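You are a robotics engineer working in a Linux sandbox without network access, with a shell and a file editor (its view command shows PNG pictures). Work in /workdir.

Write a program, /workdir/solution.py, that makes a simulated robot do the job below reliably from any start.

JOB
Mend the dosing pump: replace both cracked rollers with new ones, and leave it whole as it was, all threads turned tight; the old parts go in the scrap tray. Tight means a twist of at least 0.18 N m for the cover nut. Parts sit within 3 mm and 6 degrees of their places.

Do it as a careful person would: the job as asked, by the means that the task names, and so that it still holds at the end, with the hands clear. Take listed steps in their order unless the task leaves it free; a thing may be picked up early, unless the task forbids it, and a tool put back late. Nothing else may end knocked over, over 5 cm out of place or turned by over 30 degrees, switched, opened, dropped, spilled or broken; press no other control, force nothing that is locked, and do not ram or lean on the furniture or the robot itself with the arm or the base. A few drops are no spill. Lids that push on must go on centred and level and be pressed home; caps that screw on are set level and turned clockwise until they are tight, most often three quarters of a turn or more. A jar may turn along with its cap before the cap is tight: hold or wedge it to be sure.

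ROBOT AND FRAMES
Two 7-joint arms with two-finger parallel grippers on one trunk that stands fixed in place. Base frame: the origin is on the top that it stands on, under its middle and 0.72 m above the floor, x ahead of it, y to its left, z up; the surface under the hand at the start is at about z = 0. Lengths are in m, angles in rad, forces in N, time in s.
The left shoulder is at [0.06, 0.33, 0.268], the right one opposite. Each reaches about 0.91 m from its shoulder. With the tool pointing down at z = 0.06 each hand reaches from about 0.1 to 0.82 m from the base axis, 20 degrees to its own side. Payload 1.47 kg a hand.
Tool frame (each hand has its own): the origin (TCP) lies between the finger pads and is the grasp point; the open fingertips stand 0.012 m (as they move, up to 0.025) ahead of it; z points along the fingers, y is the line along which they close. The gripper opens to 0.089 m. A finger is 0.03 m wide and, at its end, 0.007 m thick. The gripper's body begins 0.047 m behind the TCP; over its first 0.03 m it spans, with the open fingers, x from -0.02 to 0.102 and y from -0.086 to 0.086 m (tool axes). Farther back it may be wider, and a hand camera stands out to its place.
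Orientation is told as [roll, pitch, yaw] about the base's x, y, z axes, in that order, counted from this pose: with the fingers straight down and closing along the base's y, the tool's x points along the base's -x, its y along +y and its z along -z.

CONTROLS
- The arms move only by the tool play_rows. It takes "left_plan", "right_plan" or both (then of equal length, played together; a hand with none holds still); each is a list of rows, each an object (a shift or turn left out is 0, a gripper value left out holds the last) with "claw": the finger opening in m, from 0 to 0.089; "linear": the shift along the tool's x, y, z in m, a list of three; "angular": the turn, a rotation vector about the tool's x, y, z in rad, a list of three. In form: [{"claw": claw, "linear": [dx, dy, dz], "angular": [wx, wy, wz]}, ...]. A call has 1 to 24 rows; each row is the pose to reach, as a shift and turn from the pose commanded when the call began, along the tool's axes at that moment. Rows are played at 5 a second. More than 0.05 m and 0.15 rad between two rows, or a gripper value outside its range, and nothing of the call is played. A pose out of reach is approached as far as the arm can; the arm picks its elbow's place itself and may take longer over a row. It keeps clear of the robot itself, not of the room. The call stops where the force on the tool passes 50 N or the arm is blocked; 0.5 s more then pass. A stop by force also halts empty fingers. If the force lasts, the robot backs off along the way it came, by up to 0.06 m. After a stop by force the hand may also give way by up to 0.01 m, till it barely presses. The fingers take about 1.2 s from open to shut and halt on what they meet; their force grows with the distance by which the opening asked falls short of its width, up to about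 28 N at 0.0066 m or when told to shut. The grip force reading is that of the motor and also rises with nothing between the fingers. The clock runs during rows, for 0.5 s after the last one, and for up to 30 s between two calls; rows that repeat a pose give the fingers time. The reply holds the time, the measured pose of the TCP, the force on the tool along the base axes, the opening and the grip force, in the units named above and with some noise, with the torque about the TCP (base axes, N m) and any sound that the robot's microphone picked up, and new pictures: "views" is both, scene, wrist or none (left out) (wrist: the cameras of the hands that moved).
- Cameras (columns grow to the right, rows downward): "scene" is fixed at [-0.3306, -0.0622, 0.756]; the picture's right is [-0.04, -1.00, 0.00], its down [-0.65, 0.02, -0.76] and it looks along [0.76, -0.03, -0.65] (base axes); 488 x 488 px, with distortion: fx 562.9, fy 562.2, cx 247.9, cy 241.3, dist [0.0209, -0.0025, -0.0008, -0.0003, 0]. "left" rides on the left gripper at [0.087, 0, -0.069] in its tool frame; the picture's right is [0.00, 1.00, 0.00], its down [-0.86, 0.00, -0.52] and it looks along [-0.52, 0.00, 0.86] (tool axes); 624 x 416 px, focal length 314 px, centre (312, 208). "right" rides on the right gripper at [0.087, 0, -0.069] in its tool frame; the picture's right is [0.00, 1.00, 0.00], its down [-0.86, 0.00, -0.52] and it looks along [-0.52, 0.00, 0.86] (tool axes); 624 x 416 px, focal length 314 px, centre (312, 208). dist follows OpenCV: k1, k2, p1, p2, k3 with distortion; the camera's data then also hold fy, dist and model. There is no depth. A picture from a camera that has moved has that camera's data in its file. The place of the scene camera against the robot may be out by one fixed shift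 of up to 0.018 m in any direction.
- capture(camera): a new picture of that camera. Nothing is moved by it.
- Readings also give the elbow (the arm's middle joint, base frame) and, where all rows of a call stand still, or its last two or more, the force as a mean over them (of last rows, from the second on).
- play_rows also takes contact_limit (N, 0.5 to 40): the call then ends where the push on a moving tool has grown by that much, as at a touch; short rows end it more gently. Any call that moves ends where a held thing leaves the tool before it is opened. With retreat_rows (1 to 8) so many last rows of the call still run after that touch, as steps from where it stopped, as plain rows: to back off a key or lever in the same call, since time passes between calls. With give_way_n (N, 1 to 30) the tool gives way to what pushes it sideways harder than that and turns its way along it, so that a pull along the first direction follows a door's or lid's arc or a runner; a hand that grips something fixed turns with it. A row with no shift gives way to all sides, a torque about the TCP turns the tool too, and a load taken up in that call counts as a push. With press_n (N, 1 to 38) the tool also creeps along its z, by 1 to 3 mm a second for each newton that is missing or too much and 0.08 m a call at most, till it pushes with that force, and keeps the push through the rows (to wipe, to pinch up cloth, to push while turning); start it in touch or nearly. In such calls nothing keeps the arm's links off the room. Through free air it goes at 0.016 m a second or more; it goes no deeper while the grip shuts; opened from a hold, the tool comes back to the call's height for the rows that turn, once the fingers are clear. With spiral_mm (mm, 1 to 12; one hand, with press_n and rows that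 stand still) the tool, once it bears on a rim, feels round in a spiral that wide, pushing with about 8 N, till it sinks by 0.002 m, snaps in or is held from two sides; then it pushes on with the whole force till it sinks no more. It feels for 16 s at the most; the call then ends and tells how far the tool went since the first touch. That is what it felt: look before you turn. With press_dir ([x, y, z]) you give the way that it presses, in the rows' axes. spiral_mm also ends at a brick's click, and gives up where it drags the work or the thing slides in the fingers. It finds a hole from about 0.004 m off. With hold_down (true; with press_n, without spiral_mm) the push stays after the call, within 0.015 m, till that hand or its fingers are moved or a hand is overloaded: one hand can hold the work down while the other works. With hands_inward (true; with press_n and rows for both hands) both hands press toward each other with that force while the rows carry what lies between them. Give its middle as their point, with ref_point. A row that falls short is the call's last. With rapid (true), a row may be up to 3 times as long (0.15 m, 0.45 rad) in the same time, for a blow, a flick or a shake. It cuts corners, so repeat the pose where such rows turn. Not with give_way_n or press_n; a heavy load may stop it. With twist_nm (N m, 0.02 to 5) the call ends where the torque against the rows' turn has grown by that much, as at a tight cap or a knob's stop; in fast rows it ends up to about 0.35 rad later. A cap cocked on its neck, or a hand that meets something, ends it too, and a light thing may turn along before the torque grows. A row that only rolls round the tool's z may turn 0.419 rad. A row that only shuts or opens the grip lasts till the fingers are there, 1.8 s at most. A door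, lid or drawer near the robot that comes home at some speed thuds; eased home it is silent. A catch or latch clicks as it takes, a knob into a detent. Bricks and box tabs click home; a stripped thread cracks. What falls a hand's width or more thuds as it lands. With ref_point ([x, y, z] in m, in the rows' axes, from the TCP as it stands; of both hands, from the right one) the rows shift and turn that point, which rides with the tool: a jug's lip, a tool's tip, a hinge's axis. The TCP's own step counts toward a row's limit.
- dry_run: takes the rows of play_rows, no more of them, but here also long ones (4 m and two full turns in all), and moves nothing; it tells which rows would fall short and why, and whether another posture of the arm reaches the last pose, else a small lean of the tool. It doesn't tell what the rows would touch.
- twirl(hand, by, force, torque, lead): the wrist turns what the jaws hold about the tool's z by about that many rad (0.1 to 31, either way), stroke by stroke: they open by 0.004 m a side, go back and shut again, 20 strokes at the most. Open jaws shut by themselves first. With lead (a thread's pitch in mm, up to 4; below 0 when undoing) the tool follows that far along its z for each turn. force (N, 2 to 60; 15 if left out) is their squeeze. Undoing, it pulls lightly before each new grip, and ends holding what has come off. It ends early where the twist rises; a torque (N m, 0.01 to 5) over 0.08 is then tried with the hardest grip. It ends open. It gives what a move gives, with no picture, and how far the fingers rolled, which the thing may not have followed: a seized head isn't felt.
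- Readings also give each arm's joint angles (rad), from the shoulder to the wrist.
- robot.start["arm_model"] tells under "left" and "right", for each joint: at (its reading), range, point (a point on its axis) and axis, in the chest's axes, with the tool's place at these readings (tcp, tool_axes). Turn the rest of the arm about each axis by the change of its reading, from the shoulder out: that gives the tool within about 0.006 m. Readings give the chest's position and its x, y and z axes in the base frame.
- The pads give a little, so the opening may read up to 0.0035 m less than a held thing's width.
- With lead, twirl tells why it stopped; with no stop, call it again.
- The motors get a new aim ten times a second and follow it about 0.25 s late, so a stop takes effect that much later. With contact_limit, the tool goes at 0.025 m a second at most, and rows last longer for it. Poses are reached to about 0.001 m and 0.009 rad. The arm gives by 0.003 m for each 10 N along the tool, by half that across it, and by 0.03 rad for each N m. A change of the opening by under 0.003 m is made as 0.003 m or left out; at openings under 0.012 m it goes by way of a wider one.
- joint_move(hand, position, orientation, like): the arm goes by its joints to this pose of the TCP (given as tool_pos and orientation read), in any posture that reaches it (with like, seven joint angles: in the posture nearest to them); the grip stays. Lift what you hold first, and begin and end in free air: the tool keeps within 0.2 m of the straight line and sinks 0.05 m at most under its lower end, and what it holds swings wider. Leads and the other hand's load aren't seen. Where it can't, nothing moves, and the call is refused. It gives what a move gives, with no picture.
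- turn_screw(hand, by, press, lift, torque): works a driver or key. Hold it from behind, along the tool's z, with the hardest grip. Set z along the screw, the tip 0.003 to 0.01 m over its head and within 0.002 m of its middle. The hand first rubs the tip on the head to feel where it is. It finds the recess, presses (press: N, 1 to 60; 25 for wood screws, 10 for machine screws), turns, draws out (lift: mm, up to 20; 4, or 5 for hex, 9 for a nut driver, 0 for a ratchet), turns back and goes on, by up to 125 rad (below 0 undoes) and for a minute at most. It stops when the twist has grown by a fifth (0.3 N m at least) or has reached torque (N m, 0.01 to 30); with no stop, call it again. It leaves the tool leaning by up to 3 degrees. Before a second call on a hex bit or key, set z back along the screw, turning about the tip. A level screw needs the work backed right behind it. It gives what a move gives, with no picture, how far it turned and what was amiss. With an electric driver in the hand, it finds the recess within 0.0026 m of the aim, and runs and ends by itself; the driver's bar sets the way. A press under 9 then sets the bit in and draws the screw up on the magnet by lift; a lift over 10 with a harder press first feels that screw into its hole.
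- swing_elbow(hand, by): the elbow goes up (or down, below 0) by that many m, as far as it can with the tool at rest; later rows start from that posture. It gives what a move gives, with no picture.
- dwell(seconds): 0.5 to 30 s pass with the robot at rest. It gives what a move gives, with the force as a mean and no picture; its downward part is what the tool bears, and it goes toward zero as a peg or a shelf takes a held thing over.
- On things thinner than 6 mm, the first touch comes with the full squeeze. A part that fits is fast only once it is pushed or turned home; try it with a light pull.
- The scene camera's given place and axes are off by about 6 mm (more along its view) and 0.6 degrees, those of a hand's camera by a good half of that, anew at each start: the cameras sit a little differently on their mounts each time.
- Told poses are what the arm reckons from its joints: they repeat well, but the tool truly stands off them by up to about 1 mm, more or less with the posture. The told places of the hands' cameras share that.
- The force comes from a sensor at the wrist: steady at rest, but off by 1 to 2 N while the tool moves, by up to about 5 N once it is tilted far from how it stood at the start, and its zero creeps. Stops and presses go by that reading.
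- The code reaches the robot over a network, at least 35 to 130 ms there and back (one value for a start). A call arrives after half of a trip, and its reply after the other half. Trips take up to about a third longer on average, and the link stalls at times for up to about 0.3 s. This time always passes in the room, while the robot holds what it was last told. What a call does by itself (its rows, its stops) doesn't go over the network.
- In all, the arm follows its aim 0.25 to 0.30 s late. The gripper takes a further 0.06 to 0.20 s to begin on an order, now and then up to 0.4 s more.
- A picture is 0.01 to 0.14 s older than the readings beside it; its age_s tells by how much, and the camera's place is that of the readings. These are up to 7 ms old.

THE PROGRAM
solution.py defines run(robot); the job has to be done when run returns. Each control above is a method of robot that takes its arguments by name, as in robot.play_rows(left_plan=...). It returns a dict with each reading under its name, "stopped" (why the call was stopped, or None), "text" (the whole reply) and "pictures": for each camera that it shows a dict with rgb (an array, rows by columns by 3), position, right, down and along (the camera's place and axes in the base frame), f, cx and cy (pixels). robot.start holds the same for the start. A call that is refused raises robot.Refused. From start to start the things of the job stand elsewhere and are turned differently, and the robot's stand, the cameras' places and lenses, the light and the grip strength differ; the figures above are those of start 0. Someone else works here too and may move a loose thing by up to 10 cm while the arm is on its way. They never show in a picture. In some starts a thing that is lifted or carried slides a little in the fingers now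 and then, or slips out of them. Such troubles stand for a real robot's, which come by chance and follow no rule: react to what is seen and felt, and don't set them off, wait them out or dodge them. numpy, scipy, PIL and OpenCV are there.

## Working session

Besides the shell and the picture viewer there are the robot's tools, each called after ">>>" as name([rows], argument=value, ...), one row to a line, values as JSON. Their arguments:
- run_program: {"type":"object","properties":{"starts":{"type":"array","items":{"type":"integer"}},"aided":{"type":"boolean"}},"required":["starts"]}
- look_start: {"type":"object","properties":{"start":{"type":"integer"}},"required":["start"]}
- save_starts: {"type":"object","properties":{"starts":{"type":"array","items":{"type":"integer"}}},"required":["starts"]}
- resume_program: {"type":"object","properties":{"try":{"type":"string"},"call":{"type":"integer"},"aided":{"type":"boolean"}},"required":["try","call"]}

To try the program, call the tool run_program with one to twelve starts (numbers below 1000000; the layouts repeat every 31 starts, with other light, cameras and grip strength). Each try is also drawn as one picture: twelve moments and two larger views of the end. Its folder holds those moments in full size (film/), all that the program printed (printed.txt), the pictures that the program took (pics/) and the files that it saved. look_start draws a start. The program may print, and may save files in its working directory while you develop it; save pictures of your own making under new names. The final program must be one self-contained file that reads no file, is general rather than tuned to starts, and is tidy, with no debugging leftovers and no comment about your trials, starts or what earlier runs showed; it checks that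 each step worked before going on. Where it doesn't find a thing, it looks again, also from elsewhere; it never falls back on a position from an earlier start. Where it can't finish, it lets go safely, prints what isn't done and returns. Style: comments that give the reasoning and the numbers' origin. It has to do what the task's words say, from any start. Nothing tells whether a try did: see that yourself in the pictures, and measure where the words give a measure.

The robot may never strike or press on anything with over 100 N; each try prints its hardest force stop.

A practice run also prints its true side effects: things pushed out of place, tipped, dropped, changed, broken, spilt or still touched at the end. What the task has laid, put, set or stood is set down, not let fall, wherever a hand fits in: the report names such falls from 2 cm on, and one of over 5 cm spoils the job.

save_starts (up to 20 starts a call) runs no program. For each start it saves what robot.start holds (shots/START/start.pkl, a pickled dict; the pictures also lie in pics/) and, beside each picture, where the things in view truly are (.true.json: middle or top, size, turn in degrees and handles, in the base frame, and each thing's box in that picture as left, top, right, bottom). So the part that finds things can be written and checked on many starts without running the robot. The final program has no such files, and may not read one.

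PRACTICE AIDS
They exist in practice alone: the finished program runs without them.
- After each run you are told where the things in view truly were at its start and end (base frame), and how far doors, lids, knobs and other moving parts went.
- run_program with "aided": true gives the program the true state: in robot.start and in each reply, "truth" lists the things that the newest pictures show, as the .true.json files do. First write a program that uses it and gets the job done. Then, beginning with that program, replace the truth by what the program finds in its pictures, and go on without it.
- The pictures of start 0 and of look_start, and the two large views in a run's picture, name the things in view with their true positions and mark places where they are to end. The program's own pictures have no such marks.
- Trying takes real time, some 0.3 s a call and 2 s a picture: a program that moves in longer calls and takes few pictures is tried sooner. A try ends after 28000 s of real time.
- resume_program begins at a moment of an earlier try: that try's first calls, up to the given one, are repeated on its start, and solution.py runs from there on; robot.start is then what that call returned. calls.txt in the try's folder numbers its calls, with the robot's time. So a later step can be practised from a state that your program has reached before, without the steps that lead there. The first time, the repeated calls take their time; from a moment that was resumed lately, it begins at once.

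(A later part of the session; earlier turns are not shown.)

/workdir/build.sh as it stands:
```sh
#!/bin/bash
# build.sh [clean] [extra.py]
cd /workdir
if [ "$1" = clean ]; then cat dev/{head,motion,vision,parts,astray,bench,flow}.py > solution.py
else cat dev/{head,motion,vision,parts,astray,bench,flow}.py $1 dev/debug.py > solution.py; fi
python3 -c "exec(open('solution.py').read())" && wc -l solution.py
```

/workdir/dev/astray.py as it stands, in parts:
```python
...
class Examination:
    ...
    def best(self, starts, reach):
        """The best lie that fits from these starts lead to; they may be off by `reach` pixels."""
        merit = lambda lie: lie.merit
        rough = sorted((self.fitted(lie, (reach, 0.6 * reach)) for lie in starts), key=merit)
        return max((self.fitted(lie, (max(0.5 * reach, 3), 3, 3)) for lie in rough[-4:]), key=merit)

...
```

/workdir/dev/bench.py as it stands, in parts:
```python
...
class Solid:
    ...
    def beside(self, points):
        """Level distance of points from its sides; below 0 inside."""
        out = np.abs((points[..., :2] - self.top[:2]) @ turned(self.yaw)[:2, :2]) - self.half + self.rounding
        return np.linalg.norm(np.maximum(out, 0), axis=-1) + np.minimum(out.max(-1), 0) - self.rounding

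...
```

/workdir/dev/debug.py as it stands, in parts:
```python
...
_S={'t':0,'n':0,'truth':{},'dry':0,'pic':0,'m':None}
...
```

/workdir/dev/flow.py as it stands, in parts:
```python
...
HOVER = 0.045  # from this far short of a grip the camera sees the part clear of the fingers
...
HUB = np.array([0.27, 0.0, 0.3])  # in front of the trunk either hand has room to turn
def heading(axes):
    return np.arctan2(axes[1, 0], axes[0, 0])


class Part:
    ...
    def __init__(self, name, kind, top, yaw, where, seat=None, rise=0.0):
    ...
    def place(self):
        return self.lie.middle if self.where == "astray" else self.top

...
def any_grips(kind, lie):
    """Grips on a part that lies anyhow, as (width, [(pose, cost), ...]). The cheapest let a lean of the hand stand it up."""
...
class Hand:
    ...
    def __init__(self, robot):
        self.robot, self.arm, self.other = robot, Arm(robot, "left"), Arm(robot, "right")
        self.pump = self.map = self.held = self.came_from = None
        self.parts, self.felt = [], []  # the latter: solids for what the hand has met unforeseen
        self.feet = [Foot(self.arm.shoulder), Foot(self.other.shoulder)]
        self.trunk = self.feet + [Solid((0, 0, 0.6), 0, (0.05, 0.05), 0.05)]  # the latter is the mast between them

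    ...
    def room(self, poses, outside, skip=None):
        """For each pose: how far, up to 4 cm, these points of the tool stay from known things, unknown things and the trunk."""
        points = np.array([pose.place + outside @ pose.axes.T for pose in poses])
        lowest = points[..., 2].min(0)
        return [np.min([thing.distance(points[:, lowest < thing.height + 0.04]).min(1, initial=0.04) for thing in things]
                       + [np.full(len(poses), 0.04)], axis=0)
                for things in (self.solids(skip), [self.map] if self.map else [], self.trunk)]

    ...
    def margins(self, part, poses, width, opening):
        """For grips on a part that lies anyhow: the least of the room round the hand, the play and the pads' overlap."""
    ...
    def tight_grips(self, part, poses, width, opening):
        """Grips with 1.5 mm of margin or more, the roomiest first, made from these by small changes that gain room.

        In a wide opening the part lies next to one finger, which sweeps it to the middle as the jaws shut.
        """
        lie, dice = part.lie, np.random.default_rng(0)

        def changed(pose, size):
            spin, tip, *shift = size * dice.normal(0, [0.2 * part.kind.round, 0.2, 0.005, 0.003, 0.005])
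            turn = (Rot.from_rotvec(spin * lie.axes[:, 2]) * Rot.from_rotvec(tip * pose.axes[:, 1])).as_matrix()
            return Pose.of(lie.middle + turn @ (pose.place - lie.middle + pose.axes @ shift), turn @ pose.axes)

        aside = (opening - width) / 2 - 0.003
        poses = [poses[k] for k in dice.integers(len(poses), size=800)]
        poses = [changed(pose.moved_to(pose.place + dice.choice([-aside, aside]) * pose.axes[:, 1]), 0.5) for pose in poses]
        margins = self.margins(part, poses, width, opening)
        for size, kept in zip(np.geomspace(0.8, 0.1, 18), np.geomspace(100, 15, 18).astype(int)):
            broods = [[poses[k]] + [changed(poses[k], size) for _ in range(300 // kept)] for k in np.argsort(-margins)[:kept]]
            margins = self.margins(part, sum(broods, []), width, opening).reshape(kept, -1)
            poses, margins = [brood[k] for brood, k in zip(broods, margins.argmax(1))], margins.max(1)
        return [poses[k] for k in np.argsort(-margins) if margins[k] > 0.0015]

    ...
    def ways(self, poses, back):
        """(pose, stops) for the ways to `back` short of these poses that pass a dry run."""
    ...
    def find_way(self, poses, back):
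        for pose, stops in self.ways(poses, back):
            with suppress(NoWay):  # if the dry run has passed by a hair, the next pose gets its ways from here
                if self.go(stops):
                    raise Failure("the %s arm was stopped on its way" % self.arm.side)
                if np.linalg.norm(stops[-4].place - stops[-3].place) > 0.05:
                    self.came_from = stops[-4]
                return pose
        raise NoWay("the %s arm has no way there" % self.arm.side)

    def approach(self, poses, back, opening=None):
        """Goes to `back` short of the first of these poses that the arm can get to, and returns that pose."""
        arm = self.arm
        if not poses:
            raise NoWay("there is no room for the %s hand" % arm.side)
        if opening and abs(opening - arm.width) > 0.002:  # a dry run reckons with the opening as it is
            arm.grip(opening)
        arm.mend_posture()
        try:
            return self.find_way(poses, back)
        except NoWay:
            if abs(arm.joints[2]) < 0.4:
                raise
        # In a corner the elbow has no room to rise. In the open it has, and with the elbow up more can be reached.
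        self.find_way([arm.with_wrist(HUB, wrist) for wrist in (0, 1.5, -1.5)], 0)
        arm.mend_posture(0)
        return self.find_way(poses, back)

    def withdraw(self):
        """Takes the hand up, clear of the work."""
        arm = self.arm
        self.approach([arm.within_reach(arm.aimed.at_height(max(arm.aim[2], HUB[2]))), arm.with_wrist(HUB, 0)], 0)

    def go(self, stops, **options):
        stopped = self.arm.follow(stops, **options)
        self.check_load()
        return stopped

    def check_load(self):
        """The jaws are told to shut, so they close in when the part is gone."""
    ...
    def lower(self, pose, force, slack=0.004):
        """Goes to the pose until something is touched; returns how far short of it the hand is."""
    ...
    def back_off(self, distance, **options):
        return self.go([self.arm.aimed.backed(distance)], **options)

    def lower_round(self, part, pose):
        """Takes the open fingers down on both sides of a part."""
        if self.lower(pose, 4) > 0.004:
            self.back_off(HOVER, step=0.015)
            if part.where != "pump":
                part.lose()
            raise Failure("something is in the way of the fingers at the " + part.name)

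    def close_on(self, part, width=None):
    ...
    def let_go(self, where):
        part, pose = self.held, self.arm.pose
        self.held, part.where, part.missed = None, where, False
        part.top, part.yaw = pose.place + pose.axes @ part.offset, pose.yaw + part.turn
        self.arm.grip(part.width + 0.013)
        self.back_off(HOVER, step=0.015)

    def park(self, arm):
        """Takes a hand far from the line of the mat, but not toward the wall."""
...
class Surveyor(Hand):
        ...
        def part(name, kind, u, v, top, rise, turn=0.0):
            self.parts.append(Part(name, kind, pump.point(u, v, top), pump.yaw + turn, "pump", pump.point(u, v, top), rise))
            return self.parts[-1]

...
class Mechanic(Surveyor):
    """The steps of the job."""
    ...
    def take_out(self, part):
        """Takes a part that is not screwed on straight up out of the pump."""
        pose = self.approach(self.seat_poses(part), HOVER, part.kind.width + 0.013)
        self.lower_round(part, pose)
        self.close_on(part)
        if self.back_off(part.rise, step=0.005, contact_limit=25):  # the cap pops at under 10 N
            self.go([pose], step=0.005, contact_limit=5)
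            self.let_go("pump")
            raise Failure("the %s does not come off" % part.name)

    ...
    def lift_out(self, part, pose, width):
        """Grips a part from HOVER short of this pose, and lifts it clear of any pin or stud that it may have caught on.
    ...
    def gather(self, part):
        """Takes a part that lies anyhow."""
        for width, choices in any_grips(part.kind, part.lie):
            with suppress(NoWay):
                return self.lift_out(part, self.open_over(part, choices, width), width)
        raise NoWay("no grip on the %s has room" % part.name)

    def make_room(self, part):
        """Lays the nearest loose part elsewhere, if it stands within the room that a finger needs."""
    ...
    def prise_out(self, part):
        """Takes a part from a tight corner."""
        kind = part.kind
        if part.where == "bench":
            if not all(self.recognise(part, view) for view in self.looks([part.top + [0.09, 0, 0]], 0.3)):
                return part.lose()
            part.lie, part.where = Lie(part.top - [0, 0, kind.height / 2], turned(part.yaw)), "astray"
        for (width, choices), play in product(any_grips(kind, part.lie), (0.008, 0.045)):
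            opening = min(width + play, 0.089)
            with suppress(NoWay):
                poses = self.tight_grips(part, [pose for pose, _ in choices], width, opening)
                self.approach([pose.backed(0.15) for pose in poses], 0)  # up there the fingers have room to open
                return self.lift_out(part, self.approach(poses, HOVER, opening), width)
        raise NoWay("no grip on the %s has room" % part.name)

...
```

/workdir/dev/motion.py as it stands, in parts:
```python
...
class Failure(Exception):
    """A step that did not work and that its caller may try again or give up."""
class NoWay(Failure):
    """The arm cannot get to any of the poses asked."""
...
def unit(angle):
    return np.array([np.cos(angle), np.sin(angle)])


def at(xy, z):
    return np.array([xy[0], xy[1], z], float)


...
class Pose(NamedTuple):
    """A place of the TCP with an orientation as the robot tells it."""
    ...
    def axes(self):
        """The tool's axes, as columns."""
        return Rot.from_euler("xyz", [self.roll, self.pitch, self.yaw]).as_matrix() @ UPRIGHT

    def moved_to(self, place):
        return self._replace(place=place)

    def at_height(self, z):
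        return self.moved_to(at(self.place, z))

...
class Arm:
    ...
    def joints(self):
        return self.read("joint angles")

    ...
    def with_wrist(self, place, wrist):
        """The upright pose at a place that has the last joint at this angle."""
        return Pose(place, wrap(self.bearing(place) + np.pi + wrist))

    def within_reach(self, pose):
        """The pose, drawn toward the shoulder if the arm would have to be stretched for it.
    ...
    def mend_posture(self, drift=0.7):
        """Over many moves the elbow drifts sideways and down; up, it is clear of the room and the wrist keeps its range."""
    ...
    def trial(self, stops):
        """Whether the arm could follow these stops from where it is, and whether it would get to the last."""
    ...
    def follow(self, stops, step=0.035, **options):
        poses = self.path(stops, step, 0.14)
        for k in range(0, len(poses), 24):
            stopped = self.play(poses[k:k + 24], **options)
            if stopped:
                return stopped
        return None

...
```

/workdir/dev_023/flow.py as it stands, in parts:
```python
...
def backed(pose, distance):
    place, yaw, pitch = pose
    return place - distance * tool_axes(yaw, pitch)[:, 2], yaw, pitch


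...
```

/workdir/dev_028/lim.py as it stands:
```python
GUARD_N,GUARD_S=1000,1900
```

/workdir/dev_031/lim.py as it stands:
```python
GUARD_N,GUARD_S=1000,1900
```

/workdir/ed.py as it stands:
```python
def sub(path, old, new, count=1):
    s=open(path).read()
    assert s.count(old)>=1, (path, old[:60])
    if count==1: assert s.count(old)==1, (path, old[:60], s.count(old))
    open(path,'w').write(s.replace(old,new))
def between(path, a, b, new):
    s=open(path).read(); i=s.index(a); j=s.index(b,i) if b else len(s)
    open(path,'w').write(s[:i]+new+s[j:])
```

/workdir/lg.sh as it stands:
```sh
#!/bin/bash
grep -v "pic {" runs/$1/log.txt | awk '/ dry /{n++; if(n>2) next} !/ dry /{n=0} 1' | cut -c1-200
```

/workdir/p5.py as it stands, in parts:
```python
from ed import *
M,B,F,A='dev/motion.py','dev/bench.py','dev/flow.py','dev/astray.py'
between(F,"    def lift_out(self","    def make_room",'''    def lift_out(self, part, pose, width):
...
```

```bash
cd /workdir && cat ed.py && cat > e_1.py <<'E'
from ed import *
F='dev/flow.py'
sub(F,'''        """Grips with 1.5 mm of margin or more, the roomiest first, made from these by small changes that gain room.

        In a wide opening the part lies next to one finger, which sweeps it to the middle as the jaws shut.
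        """
''','''        """Grips with 1 mm of margin or more, the roomiest first, made from these by small changes that gain room."""
''')
sub(F,'''        aside = (opening - width) / 2 - 0.003
        poses = [poses[k] for k in dice.integers(len(poses), size=800)]
        poses = [changed(pose.moved_to(pose.place + dice.choice([-aside, aside]) * pose.axes[:, 1]), 0.5) for pose in poses]
''','''        poses = [changed(poses[k], 0.5) for k in dice.integers(len(poses), size=800)]
''')
sub(F,"if margins[k] > 0.0015]","if margins[k] > 0.001]")
sub(F,'''        except NoWay:
            if abs(arm.joints[2]) < 0.4:
                raise
        # In a corner the elbow has no room to rise. In the open it has, and with the elbow up more can be reached.
        self.find_way([arm.with_wrist(HUB, wrist) for wrist in (0, 1.5, -1.5)], 0)
        arm.mend_posture(0)
        return self.find_way(poses, back)
''','''        except NoWay:
            if abs(arm.joints[2]) < 0.4 and self.can_rise():
                raise
        self.go_to_hub()
        return self.find_way(poses, back)

    def can_rise(self):
        here = self.arm.aimed
        return self.arm.trial([self.arm.within_reach(here.at_height(max(here.place[2], HUB[2])))])[0]

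    def go_to_hub(self):
        """Takes the hand into the open, where the elbow has room to rise. From under a shoulder it backs out as it came."""
        arm = self.arm
        if not self.can_rise():
            with suppress(NoWay):
                self.back_off(0.1, contact_limit=15)
        self.find_way([arm.with_wrist(HUB, wrist) for wrist in (0, 1.5, -1.5)], 0)
        arm.mend_posture(0)
''')
sub(F,'''        with suppress(NoWay):
            self.withdraw()
        self.park(self.arm)''','''        with suppress(NoWay):
            self.go_to_hub()
        self.park(self.arm)''')
sub(F,'''    def lower_round(self, part, pose):
        """Takes the open fingers down on both sides of a part."""
        if self.lower(pose, 4) > 0.004:''','''    def lower_round(self, part, pose, force=4):
        """Takes the open fingers down on both sides of a part."""
        if self.lower(pose, force) > 0.004:''')
sub(F,'''        self.lower_round(part, pose)
        self.close_on(part, width)
        slants''','''        self.lower_round(part, pose, 8)  # they may brush past what the part lies against
        self.close_on(part, width)
        slants''')
between(F,'''        for (width, choices), play in product(any_grips(kind, part.lie), (0.008, 0.045)):''','''        raise NoWay("no grip on the %s has room" % part.name)

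    def seize''','''        foot = min(self.feet, key=lambda foot: foot.beside(part.place))
        away = at(unit(heading((part.place - foot.top)[:, None])), 0)
        for width, choices in any_grips(kind, part.lie):
            poses = self.tight_grips(part, [pose for pose, _ in choices], width, width + 0.008)[:6]
            # The robot's own outline of a foot is up to 3 mm wider than ours; the nearest pose that it allows is the best.
            for shift in np.linspace(0, 0.003, 5):
                with suppress(NoWay):
                    pose = self.approach([pose.moved_to(pose.place + shift * away) for pose in poses], HOVER, width + 0.008)
                    return self.lift_out(part, pose, width)
''')
E
python3 e_1.py; sed -n '/def prise_out/,/def seize/p' dev/flow.py
```

```text
def sub(path, old, new, count=1):
    s=open(path).read()
    assert s.count(old)>=1, (path, old[:60])
    if count==1: assert s.count(old)==1, (path, old[:60], s.count(old))
    open(path,'w').write(s.replace(old,new))
def between(path, a, b, new):
    s=open(path).read(); i=s.index(a); j=s.index(b,i) if b else len(s)
    open(path,'w').write(s[:i]+new+s[j:])
    def prise_out(self, part):
        """Takes a part from a tight corner."""
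        kind = part.kind
        if part.where == "bench":
            if not all(self.recognise(part, view) for view in self.looks([part.top + [0.09, 0, 0]], 0.3)):
                return part.lose()
            part.lie, part.where = Lie(part.top - [0, 0, kind.height / 2], turned(part.yaw)), "astray"
        foot = min(self.feet, key=lambda foot: foot.beside(part.place))
        away = at(unit(heading((part.place - foot.top)[:, None])), 0)
        for width, choices in any_grips(kind, part.lie):
            poses = self.tight_grips(part, [pose for pose, _ in choices], width, width + 0.008)[:6]
            # The robot's own outline of a foot is up to 3 mm wider than ours; the nearest pose that it allows is the best.
            for shift in np.linspace(0, 0.003, 5):
                with suppress(NoWay):
                    pose = self.approach([pose.moved_to(pose.place + shift * away) for pose in poses], HOVER, width + 0.008)
                    return self.lift_out(part, pose, width)
        raise NoWay("no grip on the %s has room" % part.name)

    def seize(self, part):
```

```bash
cd /workdir && cat > e_2.py <<'E'
from ed import *
F='dev/flow.py'
between(F,'''        way = ways[np.argmax(np.min(room, axis=1)''','''    def gather(''','''        order = np.argsort(0.004 * np.linalg.norm(slants, axis=1) - np.min(room, axis=1) - np.mean(room, axis=1))
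        way = next((ways[k] for k in order[:12] if self.arm.trial(ways[k])[0]), [pose.backed(HOVER)])
        with suppress(NoWay):  # it is in the hand, however far that has got
            if self.go(way[-1:], step=0.005, contact_limit=15):
                self.lower(pose, 5)
                self.let_go("lost")
                raise Failure("the %s is stuck" % part.name)

''')
E
python3 e_2.py; ./build.sh dev/lim.py; grep -n "TESTDROP\|search\|FAIL" runs/037_start271/log.txt | head -20; ./lg.sh 037_start218 | grep -B8 -A12 "FAIL" | head -60
```

```text
2165 solution.py
166:[222 428s] search new roller
298:[347 643s]   search -> ('astray', [241.4, -315.8, 12.9])
[163 327s]   close_on -> ([-0.1, 0.0, 11.1], 'err [80.9, -245.7, 46.0] tilt 0 dyaw -30', 0.0179)
[164 329s] scrap cracked roller
[164 329s]   ranked 29 of 180 0.7 s
[165 329s]   dry 14 : row 14 (row 14: the arm would meet the robot's body; short by 0.005 m and 0.0 rad; another posture of the arm reaches the last pose)
[167 334s]   approach -> ([90.0, 162.0, 42.0], 90, 0.0, 0.0, 'room', [15.0, 40.0, 40.0], 'q', [1.3, -1.2, 0.1, 3.1, 0.1, 1.3, -0.3])
[168 334s]   seen scrap [-2.8, 0.4, 0.0] 0.88 err [3.3, 0.5, 0.0] tilt 0 dyaw -0
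[170 337s]    play_rows {'contact_limit': 3} stopped in row 2 (left hand): the arm was blocked (forearm on something outside); the commanded pose is now the measured one [] p [92.2, 162.9, 76.5] F [0.
[171 339s]    play_rows {'contact_limit': 5} None ["left hand out of reach, approached as far as the arm can: row 6 (row 6: the arm would meet the robot's body; short by 0.007 m and 0.0 rad)"] p [90.1
[171 339s]  FAIL scrap the left arm cannot get to [0.09  0.162 0.037]
Trying again: the left arm cannot get to [0.09  0.162 0.037]
[171 339s] scrap cracked roller
[171 339s]   ranked 29 of 180 0.7 s
[172 341s]    swing_elbow [2.175, -1.798, -1.393, 3.161, -1.389, 1.794, 0.627]
[172 341s]    swing_elbow {'hand': 'left', 'by': 0.15} None ['left hand out of reach, approached as far as the arm can: row 1'] p [90.3, 162.5, 54.0] F [0.0, 0.0, -0.2] w 0.0179
[174 343s]   approach -> ([126.0, 151.0, 42.0], 120, 0.0, 0.0, 'room', [9.0, 40.0, 40.0], 'q', [2.3, -1.6, -0.9, 2.9, -0.9, 1.7, 1.0])
[175 343s]   seen scrap [-3.5, 0.6, 0.0] 0.82 err [3.3, 0.5, 0.0] tilt 0 dyaw -0
[177 347s]    play_rows {'contact_limit': 3} stopped in row 8 (left hand): the force on the tool changed by as much as w [] p [126.4, 151.1, 41.8] F [0.0, -0.1, 0.7] w 0.0179
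[177 347s]   lower -> (4.7, 'F', [0.0, -0.1, 0.7])
[180 350s]   seen shows [0.4, 0.5, 0.0] 0.54 err [-0.6, -0.8, -0.3] tilt 0 dyaw -0
[180 350s] pick_up new roller
[180 350s]   ranked 209 of 468 2.4 s
```

```bash
cd /workdir && ls runs/037_start218/film; grep -c blocked runs/0*/log.txt | grep -v ":0"; grep -h -B6 "blocked" runs/03[0-7]*/log.txt | grep -v pic | cut -c1-260 | head -70
```

```text
00_0s.png
01_31s.png
02_71s.png
03_95s.png
04_123s.png
05_178s.png
06_224s.png
07_309s.png
08_383s.png
09_476s.png
10_656s.png
11_711s.png
runs/017_start72/log.txt:1
runs/026_start158/log.txt:1
runs/026_start165/log.txt:1
runs/027_start207/log.txt:1
runs/031_start258/log.txt:1
runs/037_start218/log.txt:1
[5 6s]    swing_elbow [0.726, -0.307, -0.459, 1.861, 0.0, 1.988, -2.829]
[5 6s]    swing_elbow {'hand': 'left', 'by': 0.15} None ['left hand out of reach, approached as far as the arm can: row 1'] p [332.7, 265.6, 379.9] F [-0.6, -1.1, -0.1] w 0.0396
[7 8s]   approach -> ([255.0, 129.0, 380.0], 0, 0.45, 0.0, 'room', [40.0, 40.0, 40.0], 'q', [0.8, -0.4, -0.2, 2.0, 0.2, 1.9, -2.5])
[8 8s]   find_pump -> ([148.7, 38.4], 3.138, 'err', [([-1.3, 0.4], (-0.004))], 'mount', [0.0, 0.0, 0.0, 0.0, 0.0, 0.0], 'gains', [0.948, 1.008, 1.05], 'left')
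[8 8s] park
[9 11s]    play_rows {} stopped in row 7 (right hand): the arm was blocked (forearm on something outside); the commanded pose is now the measured one [] p [255.2, 129.4, 380.2] F [-0.5, -0.8, -0.4] w 0.0396
--
[164 329s] scrap cracked roller
[164 329s]   ranked 29 of 180 0.7 s
[165 329s]   dry 14 : row 14 (row 14: the arm would meet the robot's body; short by 0.005 m and 0.0 rad; another posture of the arm reaches the last pose)
[167 334s]   approach -> ([90.0, 162.0, 42.0], 90, 0.0, 0.0, 'room', [15.0, 40.0, 40.0], 'q', [1.3, -1.2, 0.1, 3.1, 0.1, 1.3, -0.3])
[168 334s]   seen scrap [-2.8, 0.4, 0.0] 0.88 err [3.3, 0.5, 0.0] tilt 0 dyaw -0
[170 337s]    play_rows {'contact_limit': 3} stopped in row 2 (left hand): the arm was blocked (forearm on something outside); the commanded pose is now the measured one [] p [92.2, 162.9, 76.5] F [0.0, -0.2, -0.4] w 0.0179
```

```bash
cd /workdir && for r in 017_start72 026_start158 026_start165 027_start207 031_start258; do echo == $r; grep -v "pic {" runs/$r/log.txt | grep -B3 -A4 "blocked" | cut -c1-280; done; grep -n "blocked" runs/037_start218/log.txt; sed -n 168,173p runs/037_start218/calls.txt | cut -c1-400
```

```text
== 017_start72
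[3 4s]   approach -> ([300.0, 186.0, 380.0], 0, 0.45, 'q', [0.7, -0.3, -0.3, 1.9, 0.1, 1.9, -2.6])
[4 4s]   find_pump -> ([148.6, 32.4], 3.14, 'err', [([-1.4, -5.6], (-0.001))], 'mount', [0.0, 0.0, 0.0, 0.0, 0.0, 0.0], 'gains', [0.961, 1.017, 1.027], 'left')
[4 4s] park
[5 7s]    play_rows {} stopped in row 7 (right hand): the arm was blocked; the commanded pose is n [] p [300.4, 186.3, 380.0] F [-0.1, -0.2, -0.1] w 0.0404
[5 7s]   park -> ('right', [305.5, -202.7, 429.5], [0.518, -0.609, -0.026, 2.0, -0.01, 1.744, -2.197])
[5 7s] measure_pump
[8 16s]   approach -> ([149.0, 32.0, 190.0], -135, 0.0, 'q', [-0.2, -1.5, 1.0, 2.5, 1.1, 1.8, 1.1])
[10 18s]    swing_elbow [0.161, -0.939, 0.949, 2.576, 0.745, 1.321, 1.405]
== 026_start158
  File "solution.py", line 1477, in attempt
    return step(*arguments)
  File "solution.py", line 1555, in mv
    def mv(part): m.get_hold(part); part.spot=None; m.blocked.append(Solid(part.top,0,(0.05,0.05))); m.lay_aside(part)
                  ~~~~~~~~~~^^^^^^
  File "solution.py", line 1272, in get_hold
    self.fetch(part)
    ~~~~~~~~~~^^^^^^
== 026_start165
[3 4s]   approach -> ([301.0, 188.0, 380.0], 0, 0.45, 0.0, 'room', [1000.0, 1000.0, 154.0], 'q', [1.0, -0.4, -0.5, 1.9, 0.1, 1.9, -2.6])
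[4 4s]   find_pump -> ([151.0, 38.7], 3.142, 'err', [([1.0, 0.7], (0.0))], 'mount', [0.0, 0.0, 0.0, 0.0, 0.0, 0.0], 'gains', [0.985, 1.009, 1.007], 'left')
[4 4s] park
[5 7s]    play_rows {} stopped in row 6 (right hand): the arm was blocked; the commanded pose is now the measured one [] p [300.9, 188.2, 380.4] F [0.1, -0.1, 0.0] w 0.0405
[5 7s]   park -> ('right', [309.0, -200.5, 429.7], [0.539, -0.593, -0.035, 1.99, -0.023, 1.742, -2.218])
[5 7s] measure_pump
[8 16s]   approach -> ([151.0, 39.0, 190.0], -135, 0.0, 0.0, 'room', [50.0, 1000.0, 46.0], 'q', [-0.1, -1.3, 1.0, 2.6, 1.0, 1.6, 1.2])
[10 18s]    swing_elbow [0.55, -0.679, 0.654, 2.628, 0.44, 1.119, 1.67]
== 027_start207
[170 282s]   dry 16 t: row 12, 13, 14 (row 12: the arm is stretched; short by 0.012 m and 0.105 rad; no clear posture reaches the last pose from here; it does with the tool turned by [
[171 282s]   dry 24 t: row 20, 21 (row 20: the arm is stretched; short by 0.017 m and 0.0 rad; no clear posture reaches the last pose from here; it does with the tool turned by [0.227,
[172 282s]   dry 21 t: row 17, 18, 20, 21 (row 17: the arm is stretched; short by 0.009 m and 0.035 rad; no clear posture reaches the last pose from here; it does with the tool turned 
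[175 291s]    play_rows {} stopped in row 10 (right hand): the arm was blocked (hand on something outside); the commanded pose is now the measured one [] p [526.4, 35.5, 318.1] F [0.3, -0.1, -0.4] w 0.0396
[175 291s]  FAIL search the right arm was stopped on its way
[175 291s] park
[177 300s]    joint_move [2.114, 0.281, -2.951, 1.742, 0.056, 1.674, -0.056]
[177 300s]   park -> ('right', [328.5, -599.0, 430.4], [2.114, 0.281, -2.951, 1.742, 0.056, 1.674, -0.056])
== 031_start258
[7 8s]   approach -> ([255.0, 129.0, 380.0], 0, 0.45, 0.0, 'room', [40.0, 40.0, 40.0], 'q', [0.8, -0.4, -0.2, 2.0, 0.2, 1.9, -2.5])
[8 8s]   find_pump -> ([148.7, 38.4], 3.138, 'err', [([-1.3, 0.4], (-0.004))], 'mount', [0.0, 0.0, 0.0, 0.0, 0.0, 0.0], 'gains', [0.948, 1.008, 1.05], 'left')
[8 8s] park
[9 11s]    play_rows {} stopped in row 7 (right hand): the arm was blocked (forearm on something outside); the commanded pose is now the measured one [] p [255.2, 129.4, 380.2] F [-0.5, -0.8, -0.4] w 0.0396
[9 11s]   park -> ('right', [305.5, -202.6, 429.4], [0.527, -0.604, -0.028, 1.995, -0.017, 1.749, -2.19])
[9 11s] measure_pump
[12 20s]   approach -> ([149.0, 38.0, 190.0], -135, 0.0, 0.0, 'room', [40.0, 40.0, 40.0], 'q', [-0.2, -1.4, 1.0, 2.5, 1.0, 1.7, 1.1])
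[14 22s]    swing_elbow [0.29, -0.846, 0.859, 2.606, 0.648, 1.244, 1.487]
113:[170 337s]    play_rows {'contact_limit': 3} stopped in row 2 (left hand): the arm was blocked (forearm on something outside); the commanded pose is now the measured one [] p [92.2, 162.9, 76.5] F [0.0, -0.2, -0.4] w 0.0179
168 333.8 s capture
169 335.6 s play_rows
170 337.1 s play_rows
171 339.0 s play_rows
172 340.6 s swing_elbow
173 340.8 s dry_run
```

```bash
cd /workdir && cat > dev/e14.py <<'E'
def run(robot):
    m=Mechanic.__new__(Mechanic); _S['m']=m
    robot.start.setdefault('arm_model',{s:{'point':[[0.06,0.33*k,0]]} for s,k in (('left',1),('right',-1))})
    Mechanic.__init__(m,robot); arm=m.arm
    print(robot.start['text'])
    robot.capture(camera='scene')
    r=m.other; r.mend_posture()
    r.follow([Pose(np.array([.35,-.2,.5]),0.0)])
    r.follow([Pose(np.array([.35,-.1,.55]),np.radians(-70),-0.6)]); robot.capture(camera='right')
    r.follow([Pose(np.array([.35,-.1,.55]),np.radians(-70),-1.0)]); robot.capture(camera='right')
GUARD_N,GUARD_S=700,800
E
./build.sh dev/e14.py
```

```text
2175 solution.py
```

>>> resume_program(try="037_start218", call=170, aided=true)

```text
start 218: the program ran to its end; ended at 353 s after 8 calls; force stops 0; side effects: dp worn is still touched; picture: runs/042_start218/film.png
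truly, at the start (base frame, m): pump tube middle [0.16, -0.1, 0.063], turned -90.0 degrees; roller middle [0.003, -0.145, 0.012], turned -178.0 degrees; roller middle [0.285, -0.092, 0.015], turned 172.0 degrees; rotor bar middle [0.172, -0.1, 0.082], turned -90.0 degrees; pump cover middle [0.162, -0.1, 0.088], turned -90.0 degrees; cover nut middle [0.162, -0.038, 0.118], turned -90.0 degrees; cover nut middle [0.162, -0.162, 0.118], turned -90.0 degrees; scrap top [0.087, 0.162, 0.007], turned -54.0 degrees; leaflet middle [0.502, 0.056, 0.133], turned -94.0 degrees; scrap screen middle [0.248, -0.392, 0.017], turned 1.0 degrees; scrap screen middle [0.25, -0.553, 0.017], turned -1.0 degrees
truly, at the end (base frame, m): pump tube middle [0.16, -0.1, 0.063], turned -90.0 degrees; roller middle [0.003, -0.145, 0.012], turned -178.0 degrees; roller middle [0.285, -0.092, 0.015], turned 172.0 degrees; rotor bar middle [0.285, 0.045, 0.008], turned -60.0 degrees; pump cover middle [0.302, 0.482, 0.037], turned -1.0 degrees; rotor cap middle [0.221, 0.03, 0.01], turned -80.0 degrees; cover nut middle [0.292, -0.194, 0.012], turned 30.0 degrees; cover nut middle [0.306, -0.039, 0.012], turned 101.0 degrees; cracked roller middle [0.091, 0.125, 0.019], turned -60.0 degrees; scrap tray middle [0.087, 0.162, 0.018], turned -54.0 degrees; leaflet middle [0.502, 0.056, 0.133], turned -94.0 degrees
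right_grip_width: 0.089
right_grasp_force: 0.1
right_joint angles: [2.091, 0.286, -2.932, 1.745, 0.058, 1.672, -0.056]
right_elbow: [0.0531, -0.2958, 0.5638]
left joints allow a turn about the tool's z of: [2.618, -2.443]
the left forearm leant on something, up to 23 N
chest position: [0.0, -0.0001, 0.2681]
chest axes: [[1.0, 0.0, 0.0], [0.0, 1.0, 0.0], [0.0, 0.0, 1.0]]
stops so far: 1
stopped in row 2 (left hand): the arm was blocked (forearm on something outside); the commanded pose is now the measured one
calls 8 dry 0 robot 353 s wall 12 s
```

View /workdir/runs/042_start218/film.png

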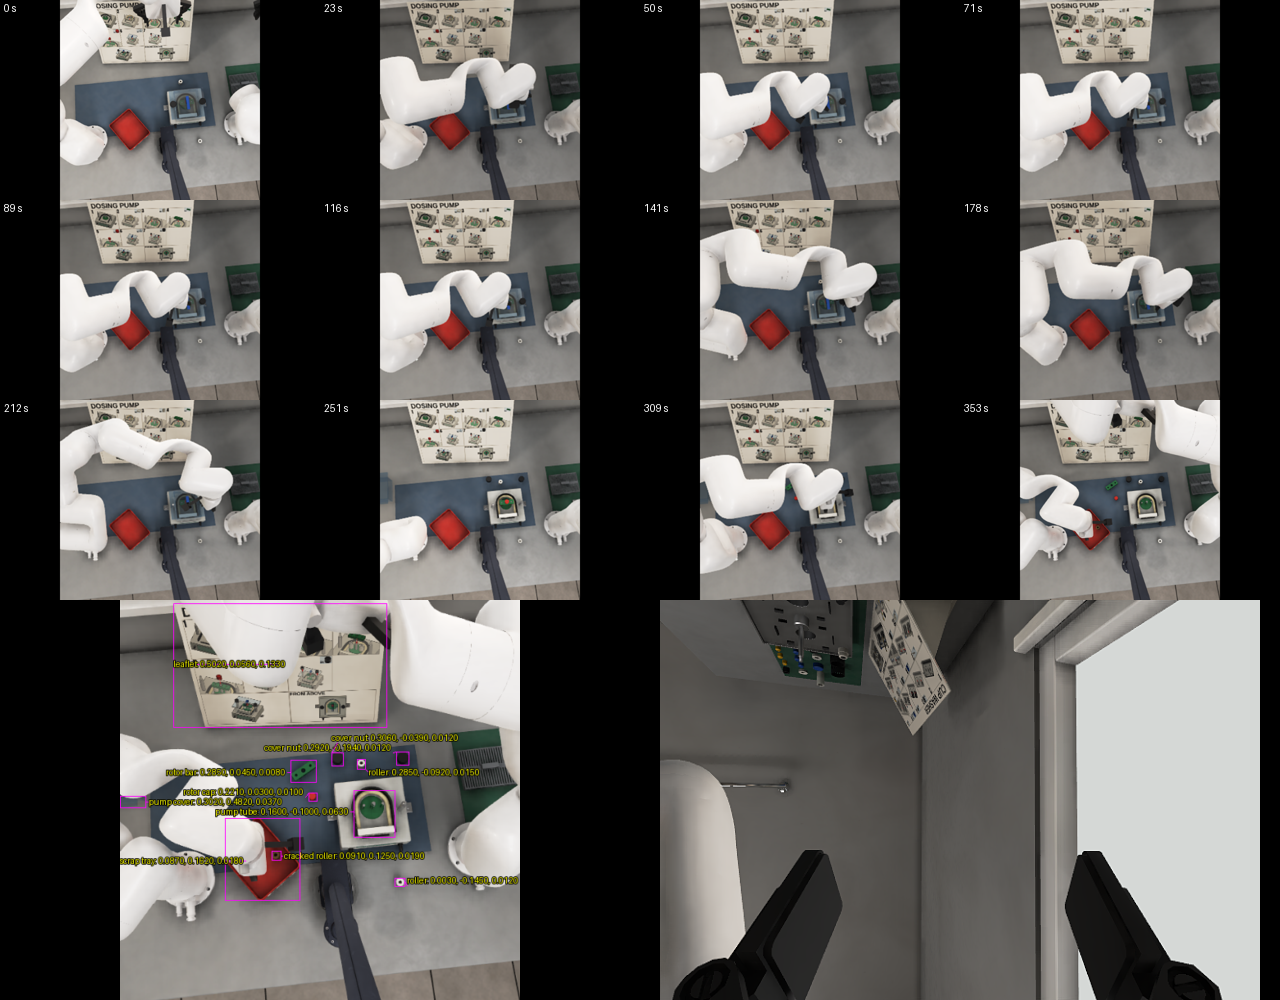

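```bash
cd /workdir && cat runs/042_start218/log.txt | cut -c1-300; ls runs/042_start218/pics; grep -l "leant" runs/*/printed.txt runs/*/log.txt runs/*/calls.txt | head -20
```

```text
t: 337.1
left_tool_pos: [0.0924, 0.1628, 0.0766]
left_orientation: [-0.002, -0.002, 1.575]
left_contact_force: [0.0, -0.2, -0.4]
left_ft_torque: [0.02, 0.02, 0.01]
left_grip_width: 0.0179
left_grasp_force: 27.9
left_joint angles: [2.264, -1.883, -1.253, 3.121, -1.258, 1.89, 0.675]
left_elbow: [0.28, 0.517, 0.194]
right_tool_pos: [0.3282, -0.5986, 0.4299]
right_orientation: [0.0, 0.003, 2.354]
right_contact_force: [0.1, 0.4, 0.1]
right_ft_torque: [-0.05, 0.01, 0.0]
right_grip_width: 0.089
right_grasp_force: 0.1
right_joint angles: [2.091, 0.286, -2.932, 1.745, 0.058, 1.672, -0.056]
right_elbow: [0.0531, -0.2958, 0.5638]
left joints allow a turn about the tool's z of: [2.618, -2.443]
the left forearm leant on something, up to 23 N
chest position: [0.0, -0.0001, 0.2681]
chest axes: [[1.0, 0.0, 0.0], [0.0, 1.0, 0.0], [0.0, 0.0, 1.0]]
stops so far: 1
stopped in row 2 (left hand): the arm was blocked (forearm on something outside); the commanded pose is now the measured one
[1 0s]   pic {"p": [0.0924, 0.1628, 0.0766], "o": [-0.002, -0.002, 1.575], "w": 0.0179}
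[2 342s]    joint_move [-0.756, -0.272, -0.024, 1.74, -0.007, 1.677, 0.005]
[6 351s]   pic {"p": [0.0924, 0.1628, 0.0766], "o": [-0.002, -0.002, 1.575], "w": 0.0179}
[8 353s]   pic {"p": [0.0924, 0.1628, 0.0766], "o": [-0.002, -0.002, 1.575], "w": 0.0179}
207_scene.json
207_scene.png
212_right.json
212_right.png
214_right.json
214_right.png
runs/042_start218/printed.txt
runs/042_start218/log.txt
```

```bash
cd /workdir && ls shots | tr '\n' ' '; python3 - <<'E'
import pickle,glob,json,numpy as np
rows={}
for f in glob.glob('shots/*/start.pkl'):
    n=int(f.split('/')[1]); s=pickle.load(open(f,'rb'))
    T=[]
    for g in glob.glob(f[:-9]+'pics/*.true.json'):
        d=json.load(open(g)); T+=d if isinstance(d,list) else d.get('things',[])
    c=[t for t in T if t['name']=='pump cover']
    rows.setdefault(n%31,(n,np.round(s['right_tool_pos'],2).tolist(),np.round(s['right_joint angles'],1).tolist(),np.round(s['right_elbow'],2).tolist(),(np.round(c[0]['centre'][:2],2).tolist(),c[0]['yaw']) if c else None))
for k in sorted(rows): print(k,rows[k])
E
grep -h "park ->" runs/03[17]*/log.txt runs/02[78]*/log.txt | cut -d'>' -f2 | cut -c1-60 | sort | awk '{print $1,$2,$3,$4,$5,$6}' | sed 's/\.[0-9]*,/,/g' | sort | uniq -c | sort -rn | head -30
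```

```text
0 1 10 11 12 13 14 15 17 18 19 2 20 21 22 23 24 25 26 27 28 29 3 30 31 32 33 35 36 38 4 47 5 6 7 8 9 0 (0, [0.4, -0.5, 0.37], [-1.1, -0.4, 0.5, 2.0, 0.2, 1.5, 2.5], [0.05, -0.26, 0.56], ([0.36, -0.2], -45.0))
1 (32, [0.33, -0.32, 0.35], [1.1, -1.0, -0.6, 2.2, -0.5, 1.7, -2.5], [-0.01, -0.54, 0.47], ([0.16, -0.1], -90.0))
2 (33, [0.38, -0.26, 0.34], [1.3, -0.8, -0.7, 2.2, -0.5, 1.6, -2.4], [0.05, -0.51, 0.51], ([0.26, -0.15], -90.0))
3 (3, [0.55, -0.33, 0.33], [1.8, -0.6, -1.4, 1.7, -0.6, 1.6, -2.7], [0.15, -0.47, 0.51], ([0.36, -0.2], -45.0))
4 (35, [0.36, -0.29, 0.4], [1.3, -0.8, -0.7, 2.0, -0.5, 1.8, -2.4], [0.04, -0.52, 0.5], ([0.26, -0.15], -90.0))
5 (5, [0.43, -0.49, 0.32], [-1.1, -0.3, 0.6, 2.0, 0.2, 1.4, 2.6], [0.06, -0.27, 0.56], ([0.36, -0.27], -45.0))
6 (6, [0.55, -0.33, 0.33], [1.8, -0.5, -1.5, 1.7, -0.5, 1.5, -2.7], [0.15, -0.46, 0.52], ([0.36, -0.2], -45.0))
7 (7, [0.32, -0.33, 0.36], [1.1, -1.0, -0.6, 2.2, -0.5, 1.8, -2.5], [-0.02, -0.54, 0.47], ([0.26, -0.15], -90.0))
8 (8, [0.43, -0.36, 0.31], [-1.0, -0.5, 0.7, 2.2, 0.3, 1.4, 2.7], [0.03, -0.22, 0.54], ([0.26, -0.15], -90.0))
9 (9, [0.35, -0.45, 0.36], [-0.9, -0.6, 0.4, 2.2, 0.2, 1.6, 2.5], [-0.0, -0.21, 0.53], ([0.36, -0.27], -45.0))
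10 (10, [0.38, -0.1, 0.37], [0.7, -0.3, -0.1, 1.9, -0.0, 1.5, -2.5], [0.04, -0.35, 0.56], ([0.15, 0.04], 180.0))
11 (11, [0.38, -0.52, 0.31], [-1.0, -0.4, 0.4, 2.2, 0.2, 1.3, 2.5], [0.04, -0.26, 0.56], ([0.26, -0.25], -90.0))
12 (12, [0.35, -0.44, 0.4], [-1.0, -0.6, 0.4, 2.0, 0.2, 1.7, 2.5], [0.01, -0.22, 0.54], ([0.21, -0.2], -90.0))
13 (13, [0.28, -0.66, 0.32], [-1.4, -0.3, 0.4, 2.1, 0.1, 1.4, 2.1], [0.07, -0.29, 0.56], ([0.26, -0.15], -90.0))
14 (14, [0.37, -0.53, 0.32], [-1.0, -0.4, 0.4, 2.2, 0.2, 1.4, 2.4], [0.04, -0.25, 0.56], ([0.21, -0.2], -90.0))
15 (15, [0.37, -0.53, 0.32], [-1.0, -0.4, 0.4, 2.2, 0.2, 1.4, 2.4], [0.04, -0.25, 0.56], ([0.21, -0.2], -90.0))
16 (47, [0.43, -0.33, 0.34], [1.1, -0.6, -0.8, 2.1, -0.4, 1.5, -2.7], [0.03, -0.47, 0.53], ([0.36, -0.27], -45.0))
17 (17, [0.35, -0.3, 0.38], [1.3, -0.9, -0.6, 2.1, -0.5, 1.8, -2.4], [0.04, -0.54, 0.48], ([0.26, -0.15], -90.0))
18 (18, [0.42, -0.49, 0.4], [-1.3, -0.4, 0.7, 1.8, 0.2, 1.6, 2.5], [0.07, -0.26, 0.56], ([0.26, -0.15], -90.0))
19 (19, [0.41, -0.41, 0.34], [-1.1, -0.5, 0.6, 2.1, 0.3, 1.5, 2.6], [0.03, -0.21, 0.54], ([0.26, -0.15], -90.0))
20 (20, [0.22, -0.7, 0.36], [-1.6, -0.3, 0.4, 1.9, 0.1, 1.5, 1.9], [0.08, -0.3, 0.56], ([0.21, -0.15], -90.0))
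21 (21, [0.55, -0.33, 0.3], [1.8, -0.6, -1.4, 1.8, -0.6, 1.5, -2.7], [0.15, -0.48, 0.51], ([0.16, -0.15], -90.0))
22 (22, [0.37, -0.4, 0.41], [-1.0, -0.6, 0.5, 2.0, 0.3, 1.7, 2.6], [0.01, -0.21, 0.54], ([0.26, -0.25], -90.0))
23 (23, [0.45, -0.47, 0.39], [-1.4, -0.4, 0.9, 1.8, 0.3, 1.6, 2.6], [0.09, -0.25, 0.55], ([0.36, -0.27], -45.0))
24 (24, [0.43, -0.45, 0.31], [-1.2, -0.4, 0.8, 2.1, 0.3, 1.4, 2.5], [0.07, -0.23, 0.55], ([0.26, -0.15], -90.0))
25 (25, [0.39, -0.25, 0.3], [1.3, -0.7, -0.8, 2.2, -0.5, 1.5, -2.4], [0.05, -0.5, 0.51], ([0.26, -0.15], -90.0))
26 (26, [0.36, -0.29, 0.35], [1.3, -0.9, -0.7, 2.2, -0.5, 1.7, -2.4], [0.03, -0.53, 0.49], ([0.26, -0.15], -90.0))
27 (27, [0.38, -0.26, 0.35], [1.3, -0.8, -0.7, 2.1, -0.5, 1.6, -2.4], [0.05, -0.5, 0.51], ([0.26, -0.15], -90.0))
28 (28, [0.36, -0.29, 0.34], [1.2, -0.9, -0.7, 2.2, -0.5, 1.7, -2.4], [0.03, -0.53, 0.49], ([0.26, -0.15], -90.0))
29 (29, [0.44, -0.47, 0.32], [-1.2, -0.4, 0.7, 2.0, 0.2, 1.4, 2.6], [0.07, -0.25, 0.55], ([0.16, -0.15], -90.0))
30 (30, [0.35, -0.37, 0.4], [-0.9, -0.7, 0.5, 2.1, 0.3, 1.7, 2.6], [-0.02, -0.2, 0.52], ([0.21, -0.2], -90.0))
      8 ('right', [328, -598, 429.8], [2, 0,
      6 ('right', [328, -598, 430.1], [2, 0,
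      6 ('right', [328, -598, 429.7], [2, 0,
      5 ('right', [329, -598, 429.8], [2, 0,
      5 ('right', [328, -598, 430.2], [2, 0,
      5 ('right', [328, -598, 429.9], [2, 0,
      4 ('right', [328, -598, 430.4], [2, 0,
      4 ('right', [328, -598, 430.0], [2, 0,
      3 ('right', [329, -598, 430.1], [2, 0,
      3 ('right', [328, -599, 430.4], [2, 0,
      3 ('right', [328, -598, 429.6], [2, 0,
      3 ('right', [328, -598, 429.5], [2, 0,
      3 ('left', [71, -227, 89.2], [1, 0,
      3 ('left', [328, 599, 430.0], [-0, -0,
      3 ('left', [328, 598, 429.8], [0, -0,
      2 ('right', [328, -599, 430.3], [2, 0,
      2 ('right', [328, -599, 430.0], [2, 0,
      2 ('right', [328, -599, 429.8], [2, 0,
      2 ('right', [328, -598, 430.3], [2, 0,
      2 ('left', [328, 598, 430.4], [-0, -0,
      2 ('left', [273, 181, 430.0], [0, -0,
      2 ('left', [272, 181, 429.9], [0, -0,
      2 ('left', [272, 180, 430.4], [0, -0,
      1 ('right', [371, -548, 430.1], [2, 0,
      1 ('right', [329, -599, 430.2], [2, 0,
      1 ('right', [329, -598, 430.6], [2, 0,
      1 ('right', [329, -598, 430.4], [2, 0,
      1 ('right', [329, -598, 430.3], [2, 0,
      1 ('right', [329, -598, 430.2], [2, 0,
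      1 ('right', [329, -598, 429.6], [2, 0,
```

```bash
cd /workdir; ls; wc -l dev/*.py; cat build.sh
```

```text
build.sh
cand.npy
dev
dev_016
dev_017
dev_023
dev_027
dev_028
dev_031
dset.py
e_1.py
e_2.py
ed.py
geo.py
lay.py
lg.sh
mont.py
o1.txt
o2.txt
o_0.txt
o_1.txt
o_2.txt
o_3.txt
o_4.txt
o_5.txt
p1.py
p2.py
p3.py
p4.py
p5.py
pics
pm.py
pv.py
runs
shots
show.py
solution.py
start0
t1.py
t2.py
t20.py
t21.py
t22.py
t23.py
t24.out
t24.py
t25.py
t26.py
t27.py
t28.py
t29.py
t3.py
t30.py
t31.py
t32.py
t33.py
t34.py
t35.py
t36.py
t37.py
t38.py
t39.py
t4.py
t40.py
t41.py
t42.py
t5.py
t6.py
t_cal.py
t_col.py
t_find.py
t_hand.py
t_lib.py
t_pump.py
tab.py
v
   120 dev/astray.py
   207 dev/bench.py
    38 dev/data.py
   127 dev/debug.py
     2 dev/drop.py
    16 dev/e1.py
    23 dev/e10.py
    22 dev/e11.py
    12 dev/e12.py
    16 dev/e13.py
    11 dev/e14.py
    27 dev/e2.py
    46 dev/e3.py
    31 dev/e4.py
    19 dev/e5.py
    21 dev/e6.py
    13 dev/e7.py
    23 dev/e8.py
    27 dev/e9.py
  1109 dev/flow.py
    25 dev/guard.py
    15 dev/head.py
    58 dev/lib0.py
     1 dev/lim.py
   254 dev/motion.py
   122 dev/parts.py
   210 dev/vision.py
  2595 total
#!/bin/bash
# build.sh [clean] [extra.py]
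cd /workdir
if [ "$1" = clean ]; then cat dev/{head,motion,vision,parts,astray,bench,flow}.py > solution.py
else cat dev/{head,motion,vision,parts,astray,bench,flow}.py $1 dev/debug.py > solution.py; fi
python3 -c "exec(open('solution.py').read())" && wc -l solution.py
```

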